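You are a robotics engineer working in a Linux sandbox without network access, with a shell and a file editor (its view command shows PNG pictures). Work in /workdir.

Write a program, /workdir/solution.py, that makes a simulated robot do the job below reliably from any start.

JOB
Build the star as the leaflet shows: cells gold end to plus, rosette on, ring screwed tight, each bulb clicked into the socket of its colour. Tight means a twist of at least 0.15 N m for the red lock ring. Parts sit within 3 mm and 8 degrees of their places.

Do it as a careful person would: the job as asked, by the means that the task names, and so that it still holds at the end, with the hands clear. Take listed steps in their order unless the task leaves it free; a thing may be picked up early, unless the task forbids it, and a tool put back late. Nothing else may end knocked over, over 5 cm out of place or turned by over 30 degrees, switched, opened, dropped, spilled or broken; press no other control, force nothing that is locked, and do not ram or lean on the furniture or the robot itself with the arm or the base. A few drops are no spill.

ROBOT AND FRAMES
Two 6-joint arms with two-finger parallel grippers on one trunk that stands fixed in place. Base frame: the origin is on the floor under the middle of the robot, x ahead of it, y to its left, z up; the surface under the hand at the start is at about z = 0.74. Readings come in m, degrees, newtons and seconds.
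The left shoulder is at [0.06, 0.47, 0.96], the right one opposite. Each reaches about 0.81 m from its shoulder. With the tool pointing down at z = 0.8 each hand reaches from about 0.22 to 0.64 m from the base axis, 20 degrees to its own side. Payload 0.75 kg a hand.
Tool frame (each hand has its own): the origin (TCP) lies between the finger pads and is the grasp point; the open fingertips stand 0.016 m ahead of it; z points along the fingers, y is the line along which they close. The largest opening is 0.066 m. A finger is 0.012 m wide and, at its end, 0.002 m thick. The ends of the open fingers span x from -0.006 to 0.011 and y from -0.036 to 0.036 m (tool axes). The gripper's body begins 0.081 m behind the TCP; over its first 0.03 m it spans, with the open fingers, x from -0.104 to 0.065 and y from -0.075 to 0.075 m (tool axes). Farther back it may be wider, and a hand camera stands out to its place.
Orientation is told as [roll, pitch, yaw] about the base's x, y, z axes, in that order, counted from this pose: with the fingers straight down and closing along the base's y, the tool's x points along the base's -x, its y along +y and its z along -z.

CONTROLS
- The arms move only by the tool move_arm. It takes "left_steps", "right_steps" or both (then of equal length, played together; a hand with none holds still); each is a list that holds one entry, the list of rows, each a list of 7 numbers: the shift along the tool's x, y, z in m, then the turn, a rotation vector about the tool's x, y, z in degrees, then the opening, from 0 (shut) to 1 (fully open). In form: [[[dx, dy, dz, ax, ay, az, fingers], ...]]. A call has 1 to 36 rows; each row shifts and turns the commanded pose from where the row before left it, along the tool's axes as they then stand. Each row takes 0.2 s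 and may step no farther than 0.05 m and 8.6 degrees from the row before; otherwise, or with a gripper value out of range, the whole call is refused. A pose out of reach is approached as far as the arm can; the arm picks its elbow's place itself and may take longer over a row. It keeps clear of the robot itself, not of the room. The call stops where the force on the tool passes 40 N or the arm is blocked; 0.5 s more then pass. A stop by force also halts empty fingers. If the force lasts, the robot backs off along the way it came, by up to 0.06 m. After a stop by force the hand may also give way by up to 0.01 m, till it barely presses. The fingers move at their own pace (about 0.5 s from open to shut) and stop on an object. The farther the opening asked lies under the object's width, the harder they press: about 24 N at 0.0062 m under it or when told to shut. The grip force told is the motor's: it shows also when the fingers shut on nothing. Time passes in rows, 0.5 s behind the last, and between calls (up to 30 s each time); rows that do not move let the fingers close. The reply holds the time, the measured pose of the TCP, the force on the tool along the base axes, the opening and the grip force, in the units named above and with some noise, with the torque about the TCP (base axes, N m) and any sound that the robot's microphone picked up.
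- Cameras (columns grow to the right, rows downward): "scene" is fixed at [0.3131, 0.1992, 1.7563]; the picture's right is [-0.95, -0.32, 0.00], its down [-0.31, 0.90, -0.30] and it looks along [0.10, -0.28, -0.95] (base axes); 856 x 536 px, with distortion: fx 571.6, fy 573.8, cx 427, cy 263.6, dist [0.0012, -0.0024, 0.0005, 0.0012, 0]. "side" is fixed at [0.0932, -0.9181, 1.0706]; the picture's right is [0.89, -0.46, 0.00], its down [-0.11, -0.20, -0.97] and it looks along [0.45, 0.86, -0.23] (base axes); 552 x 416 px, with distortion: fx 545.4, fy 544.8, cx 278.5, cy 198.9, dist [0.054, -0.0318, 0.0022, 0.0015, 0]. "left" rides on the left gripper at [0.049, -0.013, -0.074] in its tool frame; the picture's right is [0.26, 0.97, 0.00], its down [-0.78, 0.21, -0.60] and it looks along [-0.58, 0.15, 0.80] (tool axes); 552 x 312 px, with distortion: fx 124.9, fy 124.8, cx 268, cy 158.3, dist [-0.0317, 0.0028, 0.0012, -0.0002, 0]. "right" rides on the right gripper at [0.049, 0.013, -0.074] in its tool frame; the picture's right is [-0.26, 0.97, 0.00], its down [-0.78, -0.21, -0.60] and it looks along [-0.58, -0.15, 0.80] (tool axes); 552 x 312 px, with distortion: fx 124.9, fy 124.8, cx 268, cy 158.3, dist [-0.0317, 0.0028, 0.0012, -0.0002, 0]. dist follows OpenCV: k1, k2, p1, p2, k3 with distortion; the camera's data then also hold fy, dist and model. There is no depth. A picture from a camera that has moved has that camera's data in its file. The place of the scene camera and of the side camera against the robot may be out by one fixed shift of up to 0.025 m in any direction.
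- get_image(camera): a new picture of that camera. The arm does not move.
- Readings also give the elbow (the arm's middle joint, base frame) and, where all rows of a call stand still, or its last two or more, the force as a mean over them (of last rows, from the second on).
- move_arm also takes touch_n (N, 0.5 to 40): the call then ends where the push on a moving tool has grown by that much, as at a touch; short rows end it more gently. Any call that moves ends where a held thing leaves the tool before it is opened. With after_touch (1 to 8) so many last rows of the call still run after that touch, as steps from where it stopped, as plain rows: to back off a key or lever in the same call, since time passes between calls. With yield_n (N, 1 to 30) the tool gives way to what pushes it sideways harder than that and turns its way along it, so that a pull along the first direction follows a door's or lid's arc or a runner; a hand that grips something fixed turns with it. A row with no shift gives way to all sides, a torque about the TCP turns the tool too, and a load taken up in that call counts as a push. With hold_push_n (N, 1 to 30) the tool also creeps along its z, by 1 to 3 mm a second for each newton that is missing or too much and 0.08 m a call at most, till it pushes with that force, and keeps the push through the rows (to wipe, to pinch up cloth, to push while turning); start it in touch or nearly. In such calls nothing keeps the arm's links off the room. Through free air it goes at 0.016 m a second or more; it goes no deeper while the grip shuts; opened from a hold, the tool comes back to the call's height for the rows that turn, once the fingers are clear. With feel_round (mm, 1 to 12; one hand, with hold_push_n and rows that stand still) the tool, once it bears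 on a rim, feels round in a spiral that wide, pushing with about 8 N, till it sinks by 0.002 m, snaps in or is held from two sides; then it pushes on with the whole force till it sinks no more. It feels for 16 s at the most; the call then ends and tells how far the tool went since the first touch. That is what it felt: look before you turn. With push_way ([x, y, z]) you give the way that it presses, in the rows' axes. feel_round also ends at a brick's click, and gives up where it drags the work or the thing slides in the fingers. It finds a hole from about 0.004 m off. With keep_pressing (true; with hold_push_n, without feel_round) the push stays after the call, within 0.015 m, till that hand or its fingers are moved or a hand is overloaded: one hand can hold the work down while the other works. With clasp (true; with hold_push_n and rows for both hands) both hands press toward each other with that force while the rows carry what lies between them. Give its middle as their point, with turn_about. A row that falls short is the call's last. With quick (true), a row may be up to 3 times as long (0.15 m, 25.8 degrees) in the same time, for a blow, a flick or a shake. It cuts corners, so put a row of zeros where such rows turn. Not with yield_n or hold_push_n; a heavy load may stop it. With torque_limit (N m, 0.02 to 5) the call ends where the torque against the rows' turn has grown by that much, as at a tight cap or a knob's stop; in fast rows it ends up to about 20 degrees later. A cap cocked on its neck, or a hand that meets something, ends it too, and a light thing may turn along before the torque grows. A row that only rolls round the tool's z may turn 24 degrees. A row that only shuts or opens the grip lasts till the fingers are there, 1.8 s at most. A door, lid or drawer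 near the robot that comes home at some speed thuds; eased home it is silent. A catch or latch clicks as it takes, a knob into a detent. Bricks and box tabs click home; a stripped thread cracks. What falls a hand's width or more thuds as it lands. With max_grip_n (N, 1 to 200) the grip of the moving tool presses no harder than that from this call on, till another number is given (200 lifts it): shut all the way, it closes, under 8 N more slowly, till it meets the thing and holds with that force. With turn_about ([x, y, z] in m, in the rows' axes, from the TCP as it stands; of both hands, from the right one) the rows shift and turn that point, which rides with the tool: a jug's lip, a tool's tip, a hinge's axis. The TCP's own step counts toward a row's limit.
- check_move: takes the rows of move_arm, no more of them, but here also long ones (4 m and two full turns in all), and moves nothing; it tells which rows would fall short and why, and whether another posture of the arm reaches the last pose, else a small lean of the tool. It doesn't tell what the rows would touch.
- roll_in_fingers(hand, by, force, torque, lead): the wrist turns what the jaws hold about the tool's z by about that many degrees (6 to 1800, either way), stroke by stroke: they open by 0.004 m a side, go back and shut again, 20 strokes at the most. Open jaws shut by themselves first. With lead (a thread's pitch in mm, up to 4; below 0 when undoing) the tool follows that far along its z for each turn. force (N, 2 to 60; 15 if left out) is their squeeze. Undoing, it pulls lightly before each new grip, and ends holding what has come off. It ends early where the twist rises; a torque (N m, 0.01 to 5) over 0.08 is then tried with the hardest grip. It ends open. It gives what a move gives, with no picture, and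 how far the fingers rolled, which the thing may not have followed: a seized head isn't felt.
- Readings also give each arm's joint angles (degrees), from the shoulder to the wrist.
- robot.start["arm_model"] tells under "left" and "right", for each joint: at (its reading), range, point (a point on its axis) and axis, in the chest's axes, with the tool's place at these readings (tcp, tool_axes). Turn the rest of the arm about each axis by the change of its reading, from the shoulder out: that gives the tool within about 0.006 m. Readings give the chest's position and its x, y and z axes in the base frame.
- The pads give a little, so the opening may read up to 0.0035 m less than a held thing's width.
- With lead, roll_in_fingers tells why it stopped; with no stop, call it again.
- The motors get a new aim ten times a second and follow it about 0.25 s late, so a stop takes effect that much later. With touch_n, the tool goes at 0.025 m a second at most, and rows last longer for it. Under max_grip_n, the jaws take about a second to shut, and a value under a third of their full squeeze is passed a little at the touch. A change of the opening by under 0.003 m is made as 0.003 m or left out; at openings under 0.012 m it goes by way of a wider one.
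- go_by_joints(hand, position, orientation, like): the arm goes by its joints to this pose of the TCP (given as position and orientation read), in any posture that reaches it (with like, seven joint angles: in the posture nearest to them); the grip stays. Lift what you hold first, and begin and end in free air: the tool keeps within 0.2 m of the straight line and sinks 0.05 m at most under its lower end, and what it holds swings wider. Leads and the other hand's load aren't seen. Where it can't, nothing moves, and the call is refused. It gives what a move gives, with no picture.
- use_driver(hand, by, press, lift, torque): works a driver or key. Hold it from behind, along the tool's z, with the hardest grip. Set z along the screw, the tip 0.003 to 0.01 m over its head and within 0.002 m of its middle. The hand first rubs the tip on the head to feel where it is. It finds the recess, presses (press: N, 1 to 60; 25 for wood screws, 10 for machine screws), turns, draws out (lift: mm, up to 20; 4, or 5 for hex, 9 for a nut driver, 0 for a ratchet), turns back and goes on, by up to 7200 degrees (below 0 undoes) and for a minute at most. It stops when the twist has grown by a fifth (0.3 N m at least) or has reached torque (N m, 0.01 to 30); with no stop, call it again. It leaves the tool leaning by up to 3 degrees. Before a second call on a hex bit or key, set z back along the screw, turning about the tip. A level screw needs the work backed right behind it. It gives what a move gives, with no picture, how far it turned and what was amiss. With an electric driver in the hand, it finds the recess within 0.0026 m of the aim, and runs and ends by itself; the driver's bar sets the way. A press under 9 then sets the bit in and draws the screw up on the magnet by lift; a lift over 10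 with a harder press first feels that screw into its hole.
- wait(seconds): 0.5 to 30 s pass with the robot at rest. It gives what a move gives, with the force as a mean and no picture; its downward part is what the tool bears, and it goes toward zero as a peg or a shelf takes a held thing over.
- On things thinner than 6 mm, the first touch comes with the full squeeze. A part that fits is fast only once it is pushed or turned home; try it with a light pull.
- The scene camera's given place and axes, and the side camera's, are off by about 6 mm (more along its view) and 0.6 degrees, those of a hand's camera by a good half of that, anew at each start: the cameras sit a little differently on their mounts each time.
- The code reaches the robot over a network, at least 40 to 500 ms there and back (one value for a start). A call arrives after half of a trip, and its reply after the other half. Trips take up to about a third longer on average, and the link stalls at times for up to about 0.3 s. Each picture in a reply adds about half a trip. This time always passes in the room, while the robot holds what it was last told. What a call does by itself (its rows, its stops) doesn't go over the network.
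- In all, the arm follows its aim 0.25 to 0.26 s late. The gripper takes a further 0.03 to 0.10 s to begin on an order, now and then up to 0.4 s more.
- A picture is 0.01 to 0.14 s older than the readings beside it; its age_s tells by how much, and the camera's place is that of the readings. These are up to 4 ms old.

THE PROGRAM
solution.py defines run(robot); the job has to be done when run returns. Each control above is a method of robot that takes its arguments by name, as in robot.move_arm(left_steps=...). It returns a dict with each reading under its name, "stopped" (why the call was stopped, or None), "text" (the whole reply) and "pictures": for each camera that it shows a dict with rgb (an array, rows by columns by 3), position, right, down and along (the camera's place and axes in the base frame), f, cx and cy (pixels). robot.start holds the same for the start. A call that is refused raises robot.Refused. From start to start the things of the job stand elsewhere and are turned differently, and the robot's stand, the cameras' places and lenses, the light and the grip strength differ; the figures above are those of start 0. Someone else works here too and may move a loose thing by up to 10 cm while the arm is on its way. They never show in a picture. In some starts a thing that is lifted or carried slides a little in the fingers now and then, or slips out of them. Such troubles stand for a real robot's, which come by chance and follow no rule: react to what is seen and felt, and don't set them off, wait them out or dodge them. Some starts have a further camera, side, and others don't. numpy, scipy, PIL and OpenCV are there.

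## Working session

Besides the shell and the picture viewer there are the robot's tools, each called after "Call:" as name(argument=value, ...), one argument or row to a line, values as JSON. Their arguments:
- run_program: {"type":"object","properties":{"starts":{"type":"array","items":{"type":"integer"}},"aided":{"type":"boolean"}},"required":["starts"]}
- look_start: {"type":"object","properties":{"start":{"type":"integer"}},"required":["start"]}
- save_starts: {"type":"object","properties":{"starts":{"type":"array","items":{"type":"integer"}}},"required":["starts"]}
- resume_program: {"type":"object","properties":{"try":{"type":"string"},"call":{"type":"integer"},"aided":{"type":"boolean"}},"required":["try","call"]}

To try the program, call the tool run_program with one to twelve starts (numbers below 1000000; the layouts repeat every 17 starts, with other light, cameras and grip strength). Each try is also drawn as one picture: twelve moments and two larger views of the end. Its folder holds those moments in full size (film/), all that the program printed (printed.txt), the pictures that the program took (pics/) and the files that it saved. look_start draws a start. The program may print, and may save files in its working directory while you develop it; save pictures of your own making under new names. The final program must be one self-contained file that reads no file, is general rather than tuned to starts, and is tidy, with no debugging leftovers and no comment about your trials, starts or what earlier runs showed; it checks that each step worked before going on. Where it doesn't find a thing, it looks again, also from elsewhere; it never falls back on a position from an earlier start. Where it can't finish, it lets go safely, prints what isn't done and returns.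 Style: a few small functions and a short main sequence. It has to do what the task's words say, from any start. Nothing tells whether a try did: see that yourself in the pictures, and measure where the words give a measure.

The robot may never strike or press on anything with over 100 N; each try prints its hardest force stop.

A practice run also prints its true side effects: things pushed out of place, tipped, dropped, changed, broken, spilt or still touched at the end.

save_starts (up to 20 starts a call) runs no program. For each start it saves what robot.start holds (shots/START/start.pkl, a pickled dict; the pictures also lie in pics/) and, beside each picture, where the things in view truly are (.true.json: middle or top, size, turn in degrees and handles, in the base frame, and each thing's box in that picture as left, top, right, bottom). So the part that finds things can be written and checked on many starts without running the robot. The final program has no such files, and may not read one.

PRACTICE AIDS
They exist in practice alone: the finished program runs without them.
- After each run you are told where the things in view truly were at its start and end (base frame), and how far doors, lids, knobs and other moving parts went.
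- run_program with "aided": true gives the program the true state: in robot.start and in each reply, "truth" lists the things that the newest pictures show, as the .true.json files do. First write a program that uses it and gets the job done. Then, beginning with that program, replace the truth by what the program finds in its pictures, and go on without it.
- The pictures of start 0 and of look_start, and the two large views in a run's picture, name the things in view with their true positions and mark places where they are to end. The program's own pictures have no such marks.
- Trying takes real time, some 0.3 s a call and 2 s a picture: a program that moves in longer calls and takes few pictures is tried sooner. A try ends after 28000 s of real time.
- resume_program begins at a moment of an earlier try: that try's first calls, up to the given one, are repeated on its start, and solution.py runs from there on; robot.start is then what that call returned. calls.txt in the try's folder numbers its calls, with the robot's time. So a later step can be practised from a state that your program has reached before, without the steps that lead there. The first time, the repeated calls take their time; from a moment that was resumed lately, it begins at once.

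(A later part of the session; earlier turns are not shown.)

```bash
cd /workdir; cat src/10_geometry.py src/20_vision.py src/30_shapes.py
```

```text
"""Build the pepper-light star: cells, rosette, lock ring, white bulb, coloured bulbs.

The arms are first calibrated on pictures of the star frame. Every part is then
measured with a hand camera before it is gripped, in the fingers and in its seat.
Lengths are in metres, angles in degrees, poses are 4 x 4 matrices.
"""
from collections import Counter, namedtuple
from contextlib import suppress
from copy import copy
from functools import partial
from itertools import product

import cv2
import numpy as np
from numpy.linalg import inv, norm
from scipy.optimize import least_squares
from scipy.spatial.transform import Rotation

UP = np.array([0.0, 0.0, 1.0])
TABLE = 0.74


class Trouble(Exception):
    """A step did not work out."""


# ---------------------------------------------------------------- geometry

def shift(x=0.0, y=0.0, z=0.0):
    pose = np.eye(4)
    pose[:3, 3] = x, y, z
    return pose


def turn(axis, angle):
    i, j = {"x": (1, 2), "y": (2, 0), "z": (0, 1)}[axis]
    pose = np.eye(4)
    pose[i, i] = pose[j, j] = np.cos(np.radians(angle))
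    pose[j, i] = np.sin(np.radians(angle))
    pose[i, j] = -pose[j, i]
    return pose


def from_step(step):
    """The pose of a shift followed by a rotation vector."""
    pose = shift(*step[:3])
    pose[:3, :3] = cv2.Rodrigues(np.radians(np.asarray(step[3:], float)))[0]
    return pose


def to_step(pose):
    return np.r_[pose[:3, 3], Rotation.from_matrix(pose[:3, :3]).as_rotvec(degrees=True)]


def apply(pose, points):
    return np.asarray(points) @ pose[:3, :3].T + pose[:3, 3]


def wrap(angle):
    return (angle + 180) % 360 - 180


def bearing(vector):
    return np.degrees(np.arctan2(vector[1], vector[0]))


def polar(radius, angle, z=0.0):
    angle = np.radians(angle)
    return np.stack(np.broadcast_arrays(radius * np.cos(angle), radius * np.sin(angle), z), -1)


def angle_between(a, b):
    return np.degrees(np.arccos(np.clip(a @ b / norm(a) / norm(b), -1, 1)))


def gap(a, b):
    """The level distance between two poses."""
    return norm(a[:2, 3] - b[:2, 3])


def covers(corners, point):
    """Whether a point lies over or under a polygon."""
    return cv2.pointPolygonTest(corners[:, :2].astype(np.float32), point[:2].tolist(), False) > 0


def pointing(point, heading, tilt):
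    """The tool at a point, its fingers tilted from straight down toward a heading."""
    return shift(*point) @ turn("z", heading) @ turn("y", 180 - tilt)


# -------------------------------------------------------------- kinematics

SHOULDER = {"left": np.array([0.06, 0.47, 0.96]), "right": np.array([0.06, -0.47, 0.96])}
UPPER_ARM, ELBOW_KINK, FOREARM, HAND = 0.30585, 11.227, 0.3, 0.1997
JOINT_LOW = np.array([-170, -95, 22, -168, -100, -168])
JOINT_HIGH = np.array([170, 69, 168, 168, 121, 168])


def forward(side, q):
    elbow = shift(*SHOULDER[side]) @ turn("z", q[0]) @ turn("y", q[1] + ELBOW_KINK) @ shift(z=UPPER_ARM)
    wrist = elbow @ turn("y", q[2] - ELBOW_KINK) @ shift(z=FOREARM)
    return wrist @ turn("z", q[3]) @ turn("y", q[4]) @ turn("z", q[5]) @ shift(z=HAND)


def postures(side, pose):
    """The joint angles that give a tool pose, one set for each way the wrist can bend."""
    wrist = pose[:3, 3] - HAND * pose[:3, 2] - SHOULDER[side]
    span = norm(wrist)
    if not 0.05 < span < UPPER_ARM + FOREARM:
        return []
    bend = np.degrees(np.arccos((span**2 - UPPER_ARM**2 - FOREARM**2) / (2 * UPPER_ARM * FOREARM)))
    rise = np.degrees(np.arccos((span**2 + UPPER_ARM**2 - FOREARM**2) / (2 * UPPER_ARM * span)))
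    arm = [bearing(wrist), angle_between(wrist, UP) - rise - ELBOW_KINK, bend + ELBOW_KINK]
    rest = (turn("z", arm[0]) @ turn("y", arm[1] + arm[2]))[:3, :3].T @ pose[:3, :3]
    roll, pitch, spin = bearing(rest[:, 2]), angle_between(rest[:, 2], UP), bearing(rest[2] * [-1, 1, 1])
    return [np.r_[arm, roll, pitch, spin], np.r_[arm, wrap(roll + 180), -pitch, wrap(spin + 180)]]


def jacobian(side, q, point):
    """The shift of a point in the tool's frame, and the tool's turn, for one degree of each joint."""
    here = forward(side, q)
    moved = [forward(side, q + 0.01 * unit) for unit in np.eye(6)]
    return np.array([np.r_[apply(pose, point) - apply(here, point), to_step(pose @ inv(here))[3:]]
                     for pose in moved]).T / 0.01


# ------------------------------------------------------------------ vision

# Hue from, hue span, saturation from and to, and value from and to, with the star's board as white.
COLOURS = {
    "red": (338, 31, 0.45, 1, 0.25, 9),
    "orange": (10, 24, 0.66, 1, 0.4, 9),
    "yellow": (46, 22, 0.5, 1, 0.35, 9),
    "green": (105, 60, 0.45, 1, 0.3, 9),
    "blue": (205, 45, 0.4, 1, 0.2, 9),
    "white": (0, 360, 0, 0.17, 0.66, 9),
    "gold": (32, 15, 0.48, 1, 0.3, 9),
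    "brass": (34, 24, 0.33, 1, 0.2, 9),
    "dark green": (70, 120, 0.15, 1, 0, 0.5),
    "black": (0, 360, 0, 0.36, 0, 0.36),
    "hole": (0, 360, 0, 1, 0, 9),
    "finger": (0, 360, 0, 1, 0, 0.36),
    "pine": (29, 12, 0.25, 0.52, 0.5, 9),
    "table": (14, 17, 0.24, 0.54, 0.25, 0.8),
    "ground": (0, 70, 0.05, 0.7, 0.22, 0.85),
    "any": (0, 360, 0, 1, 0, 9),
}
Edge = namedtuple("Edge", "inside outside points tangents")
Fit = namedtuple("Fit", "pose weights count share")


def within(hsv, bounds):
    start, span, pale, vivid, dim, bright = np.moveaxis(np.asarray(bounds, np.float32), -1, 0)
    return (((hsv[..., 0] - start) % 360 <= span) & (hsv[..., 1] >= pale) & (hsv[..., 1] <= vivid)
            & (hsv[..., 2] >= dim) & (hsv[..., 2] <= bright))


class View:
    """A picture, its colours balanced, with the camera's pose in the base frame."""

    def __init__(self, picture, pose, white):
        self.picture, self.pose = picture, pose
        self.rgb = (picture["rgb"] / white).astype(np.float32)

    def project(self, points):
        """The pixels of points; far off the picture for those that it does not show."""
        lens, local = self.picture, apply(inv(self.pose), points)
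        depth = np.maximum(local[..., 2], 1e-3)
        x, y = local[..., 0] / depth, local[..., 1] / depth
        k1, k2, p1, p2, k3 = lens["dist"]
        r = np.minimum(x * x + y * y, 1.6 * (lens["cx"]**2 + lens["cy"]**2) / lens["f"]**2)
        gain = 1 + r * (k1 + r * (k2 + r * k3))
        u = x * gain + 2 * p1 * x * y + p2 * (r + 2 * x * x)
        v = y * gain + 2 * p2 * x * y + p1 * (r + 2 * y * y)
        pixels = np.stack([lens["f"] * u + lens["cx"], lens["fy"] * v + lens["cy"]], -1)
        return np.where(local[..., 2:] > 0.01, pixels, -1e4)

    def sample(self, pixels):
        pixels = np.clip(pixels, -1e4, 1e4).astype(np.float32)
        return cv2.remap(self.rgb, pixels[..., 0], pixels[..., 1], cv2.INTER_LINEAR)

    def colours(self, points):
        """Hue, saturation and value at a two-dimensional array of points."""
        return cv2.cvtColor(self.sample(self.project(points)), cv2.COLOR_RGB2HSV)


def camera_pose(picture):
    pose = shift(*picture["position"])
    pose[:3, :3] = Rotation.from_matrix(np.c_[picture["right"], picture["down"], picture["along"]]).as_matrix()
    return pose


def find_edges(view, shape, pose, reach, by_colour=True):
    """Search across a shape's outline for the changes of colour that it should show, or for any change.

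    Gives the outline's points that are in view, their normals in the picture, the pixels found and which were found.
    """
    edges = [edge for edge in shape(apply(inv(pose), view.pose[:3, 3])) if edge.inside != edge.outside or not by_colour]
    points, tangents = (np.concatenate([edge[k] for edge in edges]) for k in (2, 3))
    inside, outside = (np.array([[COLOURS[edge[k]]] for edge in edges for _ in edge.points]) for k in (0, 1))
    pixels = view.project(apply(pose, points))
    along = view.project(apply(pose, points + 1e-5 * tangents / norm(tangents, axis=1)[:, None])) - pixels
    normals = along[:, ::-1] * [-1, 1] / (norm(along, axis=1)[:, None] + 1e-12)
    steps = np.arange(-reach - 2, reach + 2.1, 0.5)
    rgb = view.sample(pixels[:, None] + steps[:, None] * normals[:, None])
    hsv = cv2.cvtColor(rgb, cv2.COLOR_RGB2HSV)
    slope = np.pad(norm(rgb[:, 2:] - rgb[:, :-2], axis=2), ((0, 0), (1, 1)))
    own, other, middle = within(hsv, inside), within(hsv, outside), slope[:, 4:-4]
    hole = np.array([[edge.outside == "hole"] for edge in edges for _ in edge.points])
    beyond = np.where(hole, hsv[:, 8:, 2] < 0.8 * hsv[:, :-8, 2], other[:, 8:] & ~own[:, 8:])
    fitting = (own[:, :-8] | own[:, 1:-7]) & beyond & (middle > 0.045) if by_colour else middle > 0.02
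    peak = (middle >= slope[:, 3:-5]) & (middle >= slope[:, 5:-3])
    score = fitting * peak * np.sqrt(middle) * np.exp(-(steps[4:-4] / reach)**2)
    near = score.argmax(1)[:, None] + np.arange(2, 7)
    weight = np.take_along_axis(slope, near, 1)
    weight = weight - 0.5 * weight.min(1, keepdims=True) + 1e-9
    offset = (weight * steps[near]).sum(1) / weight.sum(1)
    shown = np.all((pixels > 2) & (pixels < np.array(view.rgb.shape[1::-1]) - 3), 1)
    return points[shown], normals[shown], (pixels + offset[:, None] * normals)[shown], score.max(1)[shown] > 0


def fit(view, shape, guess, spread, reaches=(8, 5, 3, 2), by_colour=True):
    """Move a shape onto its edges in a view; spread tells how far the guess may be off along its axes."""
    pose, probes = guess, np.diag([1e-5] * 3 + [1e-2] * 3)
    for reach in reaches:
        points, normals, pixels, hit = find_edges(view, shape, pose, reach, by_colour)

        def misses(trial):
            return ((view.project(apply(trial, points[hit])) - pixels[hit]) * normals[hit]).sum(1)

        for _ in range(4):
            miss = misses(pose)
            slopes = np.array([(misses(pose @ from_step(probe)) - miss) / probe.sum() for probe in probes]).T
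            trust = 1 / (1 + (4 * miss / reach)**2) / (0.4 * reach)**2
            weights = slopes.T @ (slopes * trust[:, None])
            hold = 1 / np.square(spread)
            pull = slopes.T @ (trust * miss) + hold * to_step(inv(guess) @ pose)
            pose = pose @ from_step(-np.linalg.solve(weights + np.diag(hold), pull))
    count = int((np.abs(misses(pose)) < 0.9).sum())
    return Fit(pose, weights, count, count / max(20, len(points)))


def rim(inside, outside, radius, z, centre=(0, 0, 0), count=24):
    """A circle about the z axis seen from above; a negative radius makes it the edge of a hole."""
    angles = np.arange(count) * 360 / count
    return Edge(inside, outside, polar(radius, angles, z) + centre, polar(1, angles + 90))


def flanks(inside, outside, profile, eye):
    """The two sides that an eye sees of a body of revolution, given as pairs of height and radius."""
    heights, radii = np.transpose(profile)
    ends = np.linspace(heights[0], heights[-1], int(np.ptp(heights) / 0.003) + 2)
    z = np.tile((ends[1:] + ends[:-1]) / 2, 2)
    radius, slope = np.interp(z, heights, radii), np.tile(np.diff(np.interp(ends, heights, radii)) / np.diff(ends), 2)
    cosine = (radius + slope * (eye[2] - z)) / (norm(eye[:2]) + 1e-9)
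    angles = bearing(eye) + np.degrees(np.arccos(np.clip(cosine, -1, 1))) * np.repeat([1, -1], len(z) // 2)
    points, shown = polar(radius, angles, z), np.abs(cosine) < 1
    return Edge(inside, outside, points[shown], np.cross(polar(1, angles, -slope), points - eye)[shown])


def arc(inside, outside, z, radius, eye, way, end=False):
    """The part of a circle round a body that an eye sees; the inside colour lies that way along z."""
    far = end and (eye[2] - z) * way < 0
    angles = bearing(eye) + 180 * far + np.linspace(-1, 1, int(radius / 0.0015) + 2) * (45 if radius < 0.015 else 80)
    return Edge(inside, outside, polar(radius, angles, z), polar(-way if far else way, angles + 90))


def unhidden(edge, profile, eye):
    """The part of an edge that a body of revolution does not hide from an eye."""
    way = eye - edge.points
    ray = edge.points + np.arange(0.001, 0.05, 0.002)[:, None, None] * way / norm(way, axis=1)[:, None]
    clear = (norm(ray[..., :2], axis=2) > np.interp(ray[..., 2], *np.transpose(profile), 0, 0) - 0.0004).all(0)
    return edge._replace(points=edge.points[clear], tangents=edge.tangents[clear])


MAP_CORNER, MAP_SIZE, GRID = np.array([0.17, -0.72]), np.array([0.66, 1.44]), 0.002
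TABLE_TINT = np.array([0.59, 0.45, 0.355])


def map_points(z, step):
    """A level grid over the table; rows go along x and columns along y."""
    x, y = (MAP_CORNER[k] + step * np.arange(round(MAP_SIZE[k] / step)) for k in (0, 1))
    return np.stack(np.broadcast_arrays(x[:, None], y, z), -1)


def white_of(picture, pose, cast):
    """The colour of white in a picture: its level from the table, its cast from the star's board if in view."""
    raw = View(picture, pose, 1.0)
    rgb = raw.sample(raw.project(map_points(TABLE, 0.005)[14:-14, 34:-34])).reshape(1, -1, 3)
    hsv = cv2.cvtColor(rgb, cv2.COLOR_RGB2HSV)
    wood = within(hsv, (0, 45, 0.2, 0.7, 45, 255))
    if wood.sum() < 50:
        return 220 * (np.ones(3) if cast is None else cast)
    white = np.median(rgb[wood], 0) / TABLE_TINT
    if cast is not None:
        white = white[0] * cast
    board = within(cv2.cvtColor((rgb / white).astype(np.float32), cv2.COLOR_RGB2HSV), COLOURS["white"])
    board &= rgb.max(2) < 252
    if cast is None and board.sum() > 300:
        white = white[0] * np.median(rgb[board] / rgb[board][:, :1], 0)
    return white


# ------------------------------------------------------------------ shapes

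# Heights on the star; the ring is put on where the thread starts and is screwed down to the rosette's hub.
BOARD, SOCKET_TOP, SHOULDER_TOP, HUB_TOP, THREAD_START, POST_TOP = 0.012, 0.028, 0.0365, 0.0495, 0.0585, 0.0626
CHAMFER = 0.0015
SOCKET_ANGLE = {"orange": 18, "red": 90, "yellow": 162, "green": 234, "blue": 306}
SOCKETS = {colour: polar(0.113, angle) for colour, angle in SOCKET_ANGLE.items()}
STAR_CORNERS = polar(np.tile([0.1665, 0.0787], 5), 18 + 36 * np.arange(10), BOARD)
BULB_FOOT, BULB_COLLAR = -0.0328, -0.0223
GLASS = [(-0.011, 0.0084), (-0.0075, 0.0097), (-0.0035, 0.0114), (0.001, 0.0115), (0.0055, 0.0111),
         (0.01, 0.0096), (0.015, 0.008), (0.02, 0.0062), (0.0245, 0.0037), (0.027, 0.001)]


def star_shape(eye):
    """The frame has its origin on the table under the post, and its plus marks toward x."""
    edges = []
    for k, (a, b) in enumerate(zip(STAR_CORNERS, np.roll(STAR_CORNERS, -1, 0))):
        parts = np.linspace(0.05, 0.8, 12) if k % 2 else np.linspace(0.2, 0.95, 12)
        edges.append(Edge("white", "ground", a + parts[:, None] * (b - a), np.tile(b - a, (12, 1))))
    for colour, centre in SOCKETS.items():
        edges += [rim(colour, "white", 0.01645, BOARD + 0.0011, centre),
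                  rim(colour, "hole", -0.006, SOCKET_TOP - CHAMFER, centre, 12)]
    return edges + [flanks("dark green", "white", [(0.016, 0.0168), (0.032, 0.0168)], eye),
                    rim("dark green", "white", 0.0168, BOARD),
                    rim("white", "hole", -0.006, POST_TOP - CHAMFER, count=12)]


def socket_shape(colour):
    """One socket, in the star's frame; the white one is in the post, with the lock ring round it."""
    if colour == "white":
        return lambda eye: [rim("red", "any", 0.0202, POST_TOP, count=40), rim("red", "any", -0.0127, POST_TOP),
                            rim("white", "hole", -0.006, POST_TOP - CHAMFER, count=16)]

    def edges(eye):
        flange = unhidden(rim(colour, "any", 0.01645, 0.0141, count=30), [(BOARD, 0.0104), (SOCKET_TOP, 0.0104)],
                          eye - SOCKETS[colour])
        top = rim(colour, "any", 0.0104, SOCKET_TOP)
        mouth = rim(colour, "hole", -0.006, SOCKET_TOP - CHAMFER, count=16)
        return [edge._replace(points=edge.points + SOCKETS[colour]) for edge in (flange, top, mouth)]
    return edges


FINGERTIP = 0.018
# Edges of a finger that its camera sees, in mm, with y counted from the tip's inner face.
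FINGER_EDGES = np.array([[[-2.9, 0.4, 12.8], [-22.8, 5.6, -45.0]], [[3.0, 0.0, 17.0], [-2.6, 0.1, 14.6]],
                         [[16.4, 17.5, -22.9], [8.6, 3.3, 13.9]], [[13.5, 5.5, -46.3], [17.5, 6.0, -50.6]],
                         [[20.3, 7.3, -53.3], [16.9, 7.6, -55.2]], [[-18.1, 7.2, -59.6], [-18.1, 7.2, -66.4]]])


def finger_shape(opening):
    edges = []
    for side, (ends, count) in product((1, -1), zip(FINGER_EDGES, (14, 3, 12, 4, 3, 4))):
        a, b = (ends / 1000 + [0, opening / 2, 0]) * [1, side, 1]
        edges.append(Edge("finger", "any", np.linspace(a, b, count), np.tile(side * (b - a), (count, 1))))
    return lambda eye: edges


def revolve(profile, centre=(0, 0, 0), step=0.0014):
    """Points all over a body of revolution and its top."""
    corners = np.r_[profile, [[profile[-1][0], 0]]]
    line = np.concatenate([np.linspace(a, b, int(norm(b - a) / step) + 2) for a, b in zip(corners, corners[1:])])
    return centre + np.concatenate([polar(radius, np.arange(0, 360, np.degrees(step / (radius + step))), z)
                                    for z, radius in line])


def block(xs, ys, zs, step):
    """Points all over the faces of a box."""
    points = np.stack(np.meshgrid(*[np.linspace(a, b, int((b - a) / step) + 2) for a, b in (xs, ys, zs)]), -1)
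    points = points.reshape(-1, 3)
    return points[((points == points.min(0)) | (points == points.max(0))).any(1)]


def star_points():
    flat = block((-0.17, 0.17), (-0.17, 0.17), (BOARD, BOARD), 0.0014)
    board = flat[[covers(STAR_CORNERS, point) for point in flat]]
    clips = [block(sorted([0.016 * end, 0.03 * end]), (y - 0.01, y + 0.01), (0.029, 0.029), 0.0014)
             for end, y in product((1, -1), (0.04, -0.04))]
    return np.concatenate([board, *clips, revolve([(SHOULDER_TOP, 0.0168)]), revolve([(POST_TOP, 0.013)])]
                          + [revolve([(0.014, 0.0165), (0.014, 0.011), (SOCKET_TOP, 0.011)], centre)
                             for centre in SOCKETS.values()])


def finger_points():
    """The outside of the finger at +y, with y counted from its tip's inner face."""
    points = []
    for back in np.r_[0:0.03:0.003, 0.03:0.1:0.007]:
        wide = min(back, 0.07)
        points.append(block((-0.002 - 0.33 * wide, 0.008 + 0.25 * wide), (0.09 * wide, 0.0025 + 0.39 * back),
                            (FINGERTIP - back,) * 2, 0.005 + back / 5))
    return np.unique(np.concatenate(points), axis=0)


STAR_POINTS, FINGER_POINTS = star_points(), finger_points()
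# The rail, the hand camera, the block opposite it and the wrist.
HAND_POINTS = np.concatenate([block((-0.035, 0.035), (-0.075, 0.075), (-0.12, -0.081), 0.016),
                              block((0.035, 0.064), (-0.028, 0.028), (-0.1, -0.071), 0.014),
                              block((-0.104, -0.035), (-0.03, 0.03), (-0.14, -0.092), 0.016),
                              block((-0.045, 0.045), (-0.04, 0.04), (-0.23, -0.12), 0.022)])


class Thing:
    """Something on the table: its edges as a function of the eye, points on its surface and its pose.

    The fingers grip it across a width and stay above a floor; enough is the share of its edges that proves it.
    """

    def __init__(self, name, shape, points, enough, width=0.0, floor=0.0):
        self.name, self.shape, self.points, self.enough = name, shape, points, enough
        self.width, self.floor, self.pose, self.tried = width, floor, None, []

    def at(self, pose):
        """The same thing, imagined elsewhere."""
        other = copy(self)
        other.pose = pose
        return other


GLIMPSE = Thing("partly hidden star frame", star_shape, None, 0.15)


class Block(Thing):
    """A block of pine that is only in the way."""

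    def __init__(self, name, length, breadth, height):
        self.corners = np.array([[1, 1, 2], [-1, 1, 2], [-1, -1, 2], [1, -1, 2]]) * [length, breadth, height] / 2
        edges = [Edge("pine", "any", np.linspace(a, b, 14)[1:-1], np.tile(b - a, (12, 1)))
                 for a, b in zip(self.corners, np.roll(self.corners, -1, 0))]
        super().__init__(name, lambda eye: edges, block(*self.corners[[2, 0]].T, 0.0014), 0.4)

    def is_under(self, points):
        return np.all(np.abs(apply(inv(self.pose), points))[..., :2] < self.corners[0, :2], -1)


class Part(Thing):
    """A body of revolution about z: bands of one colour each, as pairs of height and radius.

    Its rests are the poses, above the table's origin, in which it may be found, and it is laid down in
    the first. In the star's frame it belongs at its seat; if it misses that, it stops higher by its entry.
    """

    def __init__(self, name, bands, rests, seat, entry, push, width, floor, bore=0.0):
        self.bands, self.rests, self.seat, self.entry, self.push, self.bore = bands, rests, seat, entry, push, bore
        self.profile, self.socket = np.concatenate([profile for _, profile in bands]), None
        self.clicked = self.seated = False
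        super().__init__(name, self.edges, revolve(self.profile), 0.45, width, floor)

    def edges(self, eye):
        (first, _), (last, _) = self.bands[0], self.bands[-1]
        ends = (first, *self.profile[0], 1), (last, *self.profile[-1], -1)
        edges = [flanks(colour, "any", profile, eye) for colour, profile in self.bands]
        edges += [arc(above, below, *profile[0], eye, 1)
                  for (below, _), (above, profile) in zip(self.bands, self.bands[1:])]
        edges += [arc(colour, "any", z, radius, eye, way, True) for colour, z, radius, way in ends]
        if self.bore:
            edges.append(rim(last, "any", -self.bore, self.profile[-1, 0]))
        elif angle_between(eye, UP) < 25:
            edges = [edges[len(self.bands) - 1], rim(last, "any", *self.profile[self.profile[:, 1].argmax(), ::-1])]
        else:
            edges += [arc(colour, colour, z, radius, eye, way)
                      for colour, z, radius, way in ends if radius > 0.006 and (z - eye[2]) * way > 0.004]
            edges = [unhidden(edge, self.profile, eye) for edge in edges]
        if self.profile[0, 1] > 0.03:
            edges = [rim(first, "any", *self.profile[0, ::-1], count=60), edges[-1]]
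        return edges


def lying(height, dip=0):
    return shift(z=TABLE + height) @ turn("y", 90 + dip)


def make_cell(which, y):
    bands = [("black", [(-0.025, 0.007), (0.0085, 0.007)]), ("gold", [(0.0085, 0.007), (0.0245, 0.007)])]
    seat = shift(0, y, 0.024) @ turn("y", 90)
    return Part(f"{which} cell", bands, [lying(0.007)], seat, 0.012, 17, 0.014, -0.0055)


def make_rosette():
    bands = [("gold", [(0.004, 0.061), (0.005, 0.0223), (0.013, 0.0223)])]
    return Part("rosette", bands, [shift(z=TABLE)], shift(z=SHOULDER_TOP), 0.025, 6, 0.0446, 0.005, 0.0127)


def make_ring():
    bands = [("red", [(0, 0.0202), (0.013, 0.0202)])]
    return Part("ring", bands, [shift(z=TABLE)], shift(z=THREAD_START), 0.0058, 6, 0.0404, 0.003, 0.0128)


def make_bulb(colour):
    bands = [("brass", [(BULB_FOOT, 0.0053), (-0.0308, 0.0058), (BULB_COLLAR, 0.0058)]),
             ("dark green", [(BULB_COLLAR, 0.0092), (GLASS[0][0], 0.0092)]), (colour, GLASS)]
    mouth = POST_TOP * UP if colour == "white" else SOCKETS[colour] + SOCKET_TOP * UP
    bulb = Part(f"{colour} bulb", bands, [lying(0.0115, -6), lying(0.0115, 5), shift(z=TABLE + 0.04)],
                shift(*mouth - BULB_COLLAR * UP), 0.012, 15, 0.023, -0.012)
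    bulb.socket = Thing("socket", socket_shape(colour), None, 0.5)
    return bulb
```

```bash
cd /workdir; cat src/40_finding.py src/50_arm.py
```

```text
# ----------------------------------------------------------------- finding

def is_lying(pose):
    return abs(pose[2, 2]) < 0.7


def slack(pose, level=0.008, height=0.0005, dip=0.2):
    """How far a thing at rest may be from a guess, along and about its own axes."""
    return (height, level, level, 10, dip, 0.01) if is_lying(pose) else (level, level, height, dip, dip, 4)


def measure(view, thing, guess, **doubts):
    """The pose of a thing that should be near a guess; None if the view does not show it there."""
    if guess is None:
        return None
    found = fit(view, thing.shape, guess, slack(guess, **doubts))
    return found.pose if found.share > thing.enough else None


def measure_closely(view, part, guess, spread):
    """The pose of a part in a close view, set on its sharpest edges whatever the light; None if it is not there."""
    rough = fit(view, part.shape, guess, spread, (12, 8, 5, 3, 2))
    starts = [rough.pose] + [guess @ shift(z=along) for along in (0, 0.005, -0.005)]
    fine = max((fit(view, part.shape, start, spread, (10, 6, 4, 3, 2, 2), by_colour=False) for start in starts),
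               key=lambda found: found.count)
    note('    close', part.name, round(rough.share, 2), round(fine.share, 2), mm(to_step(inv(guess) @ fine.pose)))  # dev
    return fine.pose if fine.share > 0.8 else rough.pose if rough.share > part.enough else None


def shows(view, part, pose):
    """Whether a view has the colour of a part's top band where a pose puts it."""
    colour, profile = part.bands[-1]
    points = revolve(profile)[None, ::5]
    return pose is not None and within(view.colours(apply(pose, points)), COLOURS[colour]).mean() > 0.3


def match_outline(view, colour, corners, yaws):
    """The level pose in which an outline best covers a patch of one colour that has the table round it."""
    step, half = 0.004, 46
    hsv = view.colours(map_points(TABLE + corners[0, 2], step))
    patch, table = (within(hsv, COLOURS[name]).astype(np.float32) for name in (colour, "table"))
    matches = []
    for yaw in yaws:
        pixels = np.round(apply(turn("z", yaw), corners)[:, 1::-1] / step + half).astype(np.int32)
        body = cv2.fillPoly(np.zeros((2 * half + 1,) * 2, np.float32), [pixels], 1)
        around = cv2.dilate(body, np.ones((13, 13))) - body
        match = cv2.filter2D(patch, -1, (body - 1.5 * around) / body.sum())
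        match *= 0.3 + cv2.filter2D(table, -1, around / around.sum())
        matches.append((match.max(), yaw, *MAP_CORNER + step * np.array(np.unravel_index(match.argmax(), match.shape))))
    _, yaw, x, y = max(matches)
    return shift(x, y, TABLE) @ turn("z", yaw)


def guess_star(view):
    """Match the star's white outline, then turn it by the colours of the sockets."""
    outline = match_outline(view, "white", STAR_CORNERS, range(0, 72, 6))
    disc = polar(np.array([[0.008], [0.013]]), np.arange(0, 360, 30), BOARD)
    return max((outline @ turn("z", 72 * k) for k in range(5)),
               key=lambda pose: sum(within(view.colours(apply(pose, disc + centre)), COLOURS[colour]).sum()
                                    for colour, centre in SOCKETS.items()))


def stencils(part, pose, step):
    """For each colour of a part seen from above: where it should be, less where it should not, and its weight."""
    half = int((np.abs(part.profile).max() + 0.008) / step)
    x, y = np.mgrid[-half:half + 1, -half:half + 1] * step
    if is_lying(pose):
        along, across = x * pose[0, 2] + y * pose[1, 2], np.abs(x * pose[1, 2] - y * pose[0, 2])
        areas = [(colour, across < np.interp(along, *np.transpose(profile), 0, 0)) for colour, profile in part.bands]
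    else:
        areas = [(part.bands[-1][0], (np.hypot(x, y) >= part.bore) & (np.hypot(x, y) < part.profile[:, 1].max()))]
    body = np.any([area for _, area in areas], 0).astype(np.uint8)
    around = cv2.dilate(body, np.ones((7, 7))) > cv2.dilate(body, np.ones((3, 3)))
    for colour, area in areas:
        beside = around & (cv2.dilate(area.astype(np.uint8), np.ones((7, 7))) > 0)
        yield colour, (area / area.sum() - beside / beside.sum()).astype(np.float32), area.sum() / body.sum()


def spot(view, part, taken, holder, step=0.002):
    """Search the table for a part, leaving out some points and radii; a bulb can only stand in its holder."""
    guesses = []
    for rest in part.rests[-2:]:
        points = map_points(rest[2, 3] + part.profile[-1, 0] * bool(part.bore), step)
        hsv, free = view.colours(points), points[..., 0] < 0.8
        if part.socket and not is_lying(rest):
            free &= holder.pose is not None and holder.is_under(points)
        for point, radius in taken:
            free &= norm(points[..., :2] - point[:2], axis=2) > radius
        masks = {colour: within(hsv, COLOURS[colour]).astype(np.float32) for colour, _ in part.bands}
        matches = []
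        for yaw in range(0, 360, 15 if is_lying(rest) else 360):
            pose = turn("z", yaw) @ rest
            match = free * np.prod([np.maximum(cv2.filter2D(masks[colour], -1, stencil), 0.1)**weight
                                    for colour, stencil, weight in stencils(part, pose, step)], 0)
            matches.append((match.max(), shift(*points.reshape(-1, 3)[match.argmax(), :2]) @ pose))
        guesses.append(max(matches, key=lambda entry: entry[0]))
    fits = [fit(view, part.shape, guess, slack(guess)) for score, guess in guesses if score > 0.4]
    best = max(fits, key=lambda found: found.share, default=None)
    return best.pose if best and best.share > 0.4 else None


def find(view, thing, **doubts):
    """The pose of the star or a block where it was, unless the view shows it better elsewhere; None if nowhere."""
    is_block = isinstance(thing, Block)
    guess = match_outline(view, "pine", thing.corners, range(0, 180, 6)) if is_block else guess_star(view)
    fits = [fit(view, thing.shape, pose, slack(pose, **doubts)) for pose in (thing.pose, guess) if pose is not None]
    best = fits[-1] if fits[-1].share > fits[0].share + 0.1 else fits[0]
    return best.pose if best.share > thing.enough else None


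def bare_table(view):
    """The cells of the map that show the table, with nothing larger than a bulb on it."""
    table = within(view.colours(map_points(TABLE, GRID)), COLOURS["table"]).astype(np.uint8)
    return cv2.morphologyEx(table, cv2.MORPH_CLOSE, np.ones((23, 23))) > 0

# -------------------------------------------------------------------- arms

FULL_OPENING = 0.066
# The point of the tool that is brought to a part's axis, and how much wider than the part the fingers open.
PINCH, PLAY = np.array([0.003, 0, 0.008]), 0.012
TRAVEL_HEIGHT = 0.865
# With the elbow straighter than this, the friction in the joints reads as a large force.
BENT_ELBOW = 45
# How far each joint rests from its aim after turning backward (row 0) or forward (row 1),
# and how much farther for each metre by which the hand's weight acts on it.
LAGS = np.array([[0.17, 0.38, 0.23, 0.06, 0.24, 0.15], [-0.15, -0.37, -0.3, -0.18, -0.23, -0.14]])
SAGS = np.array([[0, 4.4, 1.9, 0, 2.7, 0], [0, 1.2, 1.2, 0, 2.4, 0]])
# The stiffness of each joint, in N m for a degree.
STIFFNESS = np.array([3.0, 4.5, 5.5, 1.15, 2.5, 0.17])
# Points of the gripper that may hang lowest.
HAND_CORNERS = np.array([[0, 0, FINGERTIP], [0.065, 0, -0.081], [-0.104, 0, -0.094], [0, 0.075, -0.081],
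                         [0, -0.075, -0.081]])


def between(a, b, part):
    step = to_step(inv(a) @ b)
    return a @ from_step(part * step)


def row_count(a, b, stride, swing=6.0):
    step = to_step(inv(a) @ b)
    return int(max(norm(step[:3]) / stride, norm(step[3:]) / swing)) + 1


def way_up(tool):
    """The direction nearest to straight up that runs along the finger pads."""
    way = UP - tool[2, 1] * tool[:3, 1]
    return way / norm(way)


class Arm:
    """One arm: its calibration, its camera and moves that make up for the friction in its joints.

    Joint angles here are true ones, the readings plus the calibrated offsets.
    """

    def __init__(self, robot, side):
        self.robot, self.side, self.reply = robot, side, robot.start
        self.offsets, self.mount_error, self.cast = np.zeros(6), np.zeros(6), None
        self.command = self.read_pose()
        self.mount = inv(self.command) @ camera_pose(robot.start["pictures"][side])
        self.read_q = self.aim = self.read_joints(self.command)
        self.opening, self.width, self.load, self.held = FULL_OPENING, FULL_OPENING, None, None

    def reading(self, name):
        return self.reply[f"{self.side}_{name}"]

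    def read_pose(self):
        roll, pitch, yaw = self.reading("orientation")
        return (shift(*self.reading("position")) @ turn("z", yaw) @ turn("y", pitch) @ turn("x", roll)
                @ turn("y", 180))

    def read_joints(self, pose, doubt=0.04):
        """The joint readings, made finer by the tool pose read with them."""
        q = np.delete(self.reading("joint angles"), 2) * ([-1, 1, 1, -1, 1, -1] if self.side == "left" else 1)
        scale = np.repeat([1e-4, 0.05], 3)
        for _ in range(1 if doubt < 0.1 else 2):
            here = forward(self.side, q)
            miss = np.r_[pose[:3, 3] - here[:3, 3], to_step(pose @ inv(here))[3:]] / scale
            slopes = jacobian(self.side, q, np.zeros(3)) / scale[:, None]
            q = q + np.linalg.solve(slopes.T @ slopes + np.eye(6) / doubt**2, slopes.T @ miss)
        return q

    @property
    def q(self):
        return self.read_q + self.offsets

    @property
    def pose(self):
        return forward(self.side, self.q)

    def camera(self, tool):
        return tool @ self.mount @ from_step(self.mount_error)

    def look(self):
        picture = self.robot.get_image(camera=self.side)["pictures"][self.side]
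        self.read_q = self.read_joints(camera_pose(picture) @ inv(self.mount), 0.5)
        pose = self.camera(self.pose)
        return View(picture, pose, white_of(picture, pose, self.cast))

    def find_mount(self):
        """Tell from the outline of the fingers how the camera truly sits on the hand."""
        view = self.look()
        view.pose = self.mount
        found = fit(view, finger_shape(self.reading("opening")), np.eye(4), (0.003, 0.003, 0.004, 0.3, 0.3, 0.3),
                    (16, 10, 6, 4, 2))
        self.mount_error = to_step(inv(self.mount) @ inv(found.pose) @ self.mount)
        return found.count > 45

    def solve(self, pose, near=None):
        """Joint angles for a pose with the wrist well bent, or the nearest to given ones; None if out of reach."""
        options = [q for q in postures(self.side, pose)
                   if np.all((q - self.offsets > JOINT_LOW - (near is not None) * 4)
                             & (q - self.offsets < JOINT_HIGH + (near is not None) * 4))]
        if near is not None:
            return min(options, key=lambda q: np.abs(q - near).sum(), default=None)
        return next((q for q in options if q[4] > 12), None)

    def is_easy(self, pose):
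        q = self.solve(pose)
        return q is not None and q[2] > BENT_ELBOW

    def take(self, reply):
        self.reply = reply
        self.read_q = self.read_joints(self.read_pose())
        if self.load and "snap" in reply["text"]:
            self.load.clicked = True
        if "commanded pose is now" in (reply["stopped"] or ""):
            self.command, self.aim = self.read_pose(), self.read_q

    def send(self, aims, **options):
        """Play a list of motor aims as rows; tells whether they ran to their end."""
        rows = []
        for aim in aims:
            start, end = self.command, forward(self.side, aim)
            count = row_count(start, end, 0.048, 8.4)
            for k in range(1, count + 1):
                pose = between(start, end, k / count)
                rows.append([*to_step(inv(self.command) @ pose).tolist(), self.opening / FULL_OPENING])
                self.command = pose
            self.aim = aim
        for first in range(0, len(rows), 36):
            self.take(self.robot.move_arm(**{f"{self.side}_steps": [rows[first:first + 36]]}, **options))
            if self.reply["stopped"]:
                return False
        return True

    def aims_for(self, path):
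        """Motor aims for a path: each joint aims ahead by its lag; one that stays aims between its lags."""
        aims, last, ways = [], self.q, np.full(6, 0.5)
        for q in path:
            turning = np.abs(q - last) > 0.02
            ways, last = np.where(turning, q > last, ways), np.where(turning, q, last)
            back, ahead = LAGS - SAGS * np.degrees(jacobian(self.side, q, [0, 0, -0.12])[2])
            aims.append(last - self.offsets - back - ways * (ahead - back))
        return aims

    def path_through(self, poses):
        path = [self.q]
        for pose in poses:
            path.append(self.solve(pose, path[-1]))
            if path[-1] is None or np.abs(path[-1] - path[-2]).max() > 45:
                raise Trouble(f"the {self.side} hand cannot reach a pose")
        return path[1:]

    def check_move(self):
        if self.reply["stopped"]:
            raise Trouble(f"the {self.side} hand was {self.reply['stopped']}")

    def follow(self, path):
        aims = self.aims_for(path)
        self.send(aims + aims[-1:])
        self.check_move()

    def line(self, goal):
        """Go straight to a pose."""
        count = row_count(self.pose, goal, 0.01)
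        self.follow(self.path_through([between(self.pose, goal, k / count) for k in range(1, count + 1)]))

    def lift(self):
        self.line(shift(*0.035 * way_up(self.pose)) @ self.pose)

    def hop(self, goal):
        """Go to a pose close by, given as an absolute one, since the small errors of rows add up."""
        aim, = self.aims_for(self.path_through([goal]))
        command = forward(self.side, aim)
        angles = Rotation.from_matrix((command @ turn("y", 180))[:3, :3]).as_euler("xyz", degrees=True)
        try:
            reply = self.robot.go_by_joints(hand=self.side, position=command[:3, 3].tolist(),
                                            orientation=angles.tolist(), like=self.reading("joint angles"))
            self.command, self.aim = command, aim
            self.take(reply)
        except self.robot.Refused:
            self.send([aim] * 2)
        self.check_move()

    def ease(self):
        """Stop pressing on anything."""
        self.hop(self.pose)

    def descend(self, goal, heights, way=UP):
        for height in heights:
            self.hop(shift(*height * way) @ goal)

    def give(self, force):
        """How far the soft joints yield when the tool bears straight down with a force."""
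        return -force * np.degrees(jacobian(self.side, self.q, PINCH)[2]) / STIFFNESS

    def bear(self, force):
        """Press straight down on what the tool has met, without leaning on it sideways."""
        self.follow([self.q + self.give(force * part) for part in np.linspace(0.1, 1, 7)])

    def rub(self):
        """Feel for a hole in a spiral, bearing lightly on what the tool has met."""
        offsets = [*polar(np.linspace(0.0005, 0.003, 30), 36 * np.arange(30)), np.zeros(3)]
        self.follow([q + self.give(3) for q in self.path_through([shift(*offset) @ self.pose for offset in offsets])])

    def raised(self, q):
        """The same tool attitude with the gripper and its load at the height for travel, or as near as it gets."""
        pose = forward(self.side, q)
        corners = np.r_[HAND_CORNERS, apply(self.held, self.load.points[::50])] if self.load else HAND_CORNERS
        rise = max(0.0, TRAVEL_HEIGHT - apply(pose, corners)[:, 2].min())
        inward = (SHOULDER[self.side] - pose[:3, 3]) * [1, 1, 0]
        for draw in np.arange(0, 0.2, 0.02):
            higher = self.solve(shift(*(rise * UP + draw * inward)) @ pose, q)
            if higher is not None and higher[2] >= min(q[2], BENT_ELBOW):
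                return higher
        return q

    def sweep(self, a, b, stride=0.035):
        count = max(row_count(forward(self.side, a), forward(self.side, b), stride), int(np.abs(b - a).max() / 7) + 1)
        return [a + (b - a) * k / count for k in range(1, count + 1)]

    def travel(self, goal):
        """Rise, swing over and come down to a pose."""
        end = self.solve(goal)
        if end is None:
            raise Trouble(f"the {self.side} hand cannot reach a pose")
        up, over = self.raised(self.q), self.raised(end)
        across = [self.raised(q) for q in self.sweep(up, over)]
        self.follow(self.sweep(self.q, up) + across + self.sweep(over, end, 0.025))

    def roll(self, angles, **options):
        """Turn the last joint alone by these steps; tells whether they ran to their end."""
        rows = [[0, 0, 0, 0, 0, angle, self.opening / FULL_OPENING] for angle in angles]
        self.command, self.aim = self.command @ turn("z", sum(angles)), self.aim + [0, 0, 0, 0, 0, sum(angles)]
        self.take(self.robot.move_arm(**{f"{self.side}_steps": [rows]}, **options))
        return not self.reply["stopped"]

    def twist(self):
        """The torque that resists a clockwise roll."""
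        return -self.read_pose()[:3, 2] @ self.reading("ft_torque")

    def fingers(self, opening):
        self.opening = min(opening, FULL_OPENING)
        self.send([self.aim])
        return self.reading("opening")

    def grips(self):
        """Whether the shut fingers stand as wide apart as what they should hold."""
        return self.opening == 0 and -0.005 < self.reading("opening") - self.width < 0.001

    def park(self):
        sign = np.sign(SHOULDER[self.side][1])
        rest = pointing([0.25, 0.6 * sign, 1.0], 35 * sign, 0)
        if gap(self.pose, rest) > 0.03:
            self.travel(rest)


# ------------------------------------------------------------- calibration

Sighting = namedtuple("Sighting", "arm session read_q seen root")


def sight_star(arm, session, guess):
    """Measure the star in the hand camera's frame; None if it cannot be made out."""
    view = arm.look()
    loose = (0.02, 0.02, 0.015, 5, 5, 6)
    found = fit(view, star_shape, guess, loose, (10, 7, 4, 3, 2))
    if found.count < 150:
        other = fit(view, star_shape, guess_star(view), loose, (10, 7, 7, 4, 3, 2))
        found = max(found, other, key=lambda entry: entry.count)
    if found.count < 100:
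        return None
    if arm.cast is None:
        white = white_of(view.picture, view.pose, None)
        arm.cast = white / white[0]
    covariance = inv(found.weights + np.diag(1 / np.square(loose))) + np.diag(np.repeat([0.0005, 0.1], 3)**2)
    return Sighting(arm, session, arm.read_q, inv(view.pose) @ found.pose, np.linalg.cholesky(inv(covariance)).T)


def calibrate(arms, sightings, stars):
    """Fit joint offsets and camera mounts so that all sightings of a session agree; gives the stars' poses."""
    spread = np.r_[np.tile([2, 0.5, 0.5, 4, 2, 4, 0.0005, 0.0005, 0.0007, 0.2, 0.2, 0.2], 2), 0.002,
                   np.tile([0.1, 0.1, 30], len(stars))]
    mounts = [arm.mount_error for arm in arms]

    def unpack(values):
        values = values * spread
        for k, arm in enumerate(arms):
            arm.offsets, arm.mount_error = values[12 * k:12 * k + 6], mounts[k] + values[12 * k + 6:12 * k + 12]
        return [shift(star[0, 3] + x, star[1, 3] + y, TABLE + values[24]) @ turn("z", bearing(star[:, 0]) + yaw)
                for star, (x, y, yaw) in zip(stars, values[25:].reshape(-1, 3))]

    def misses(values):
        poses = unpack(values)
        return np.concatenate([values] + [
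            root @ to_step(inv(arm.camera(forward(arm.side, q + arm.offsets)) @ seen) @ poses[session])
            for arm, session, q, seen, root in sightings])

    rough = least_squares(misses, np.zeros(len(spread)), max_nfev=6)
    return unpack(least_squares(misses, rough.x, loss="soft_l1", f_scale=2, max_nfev=10).x)
```

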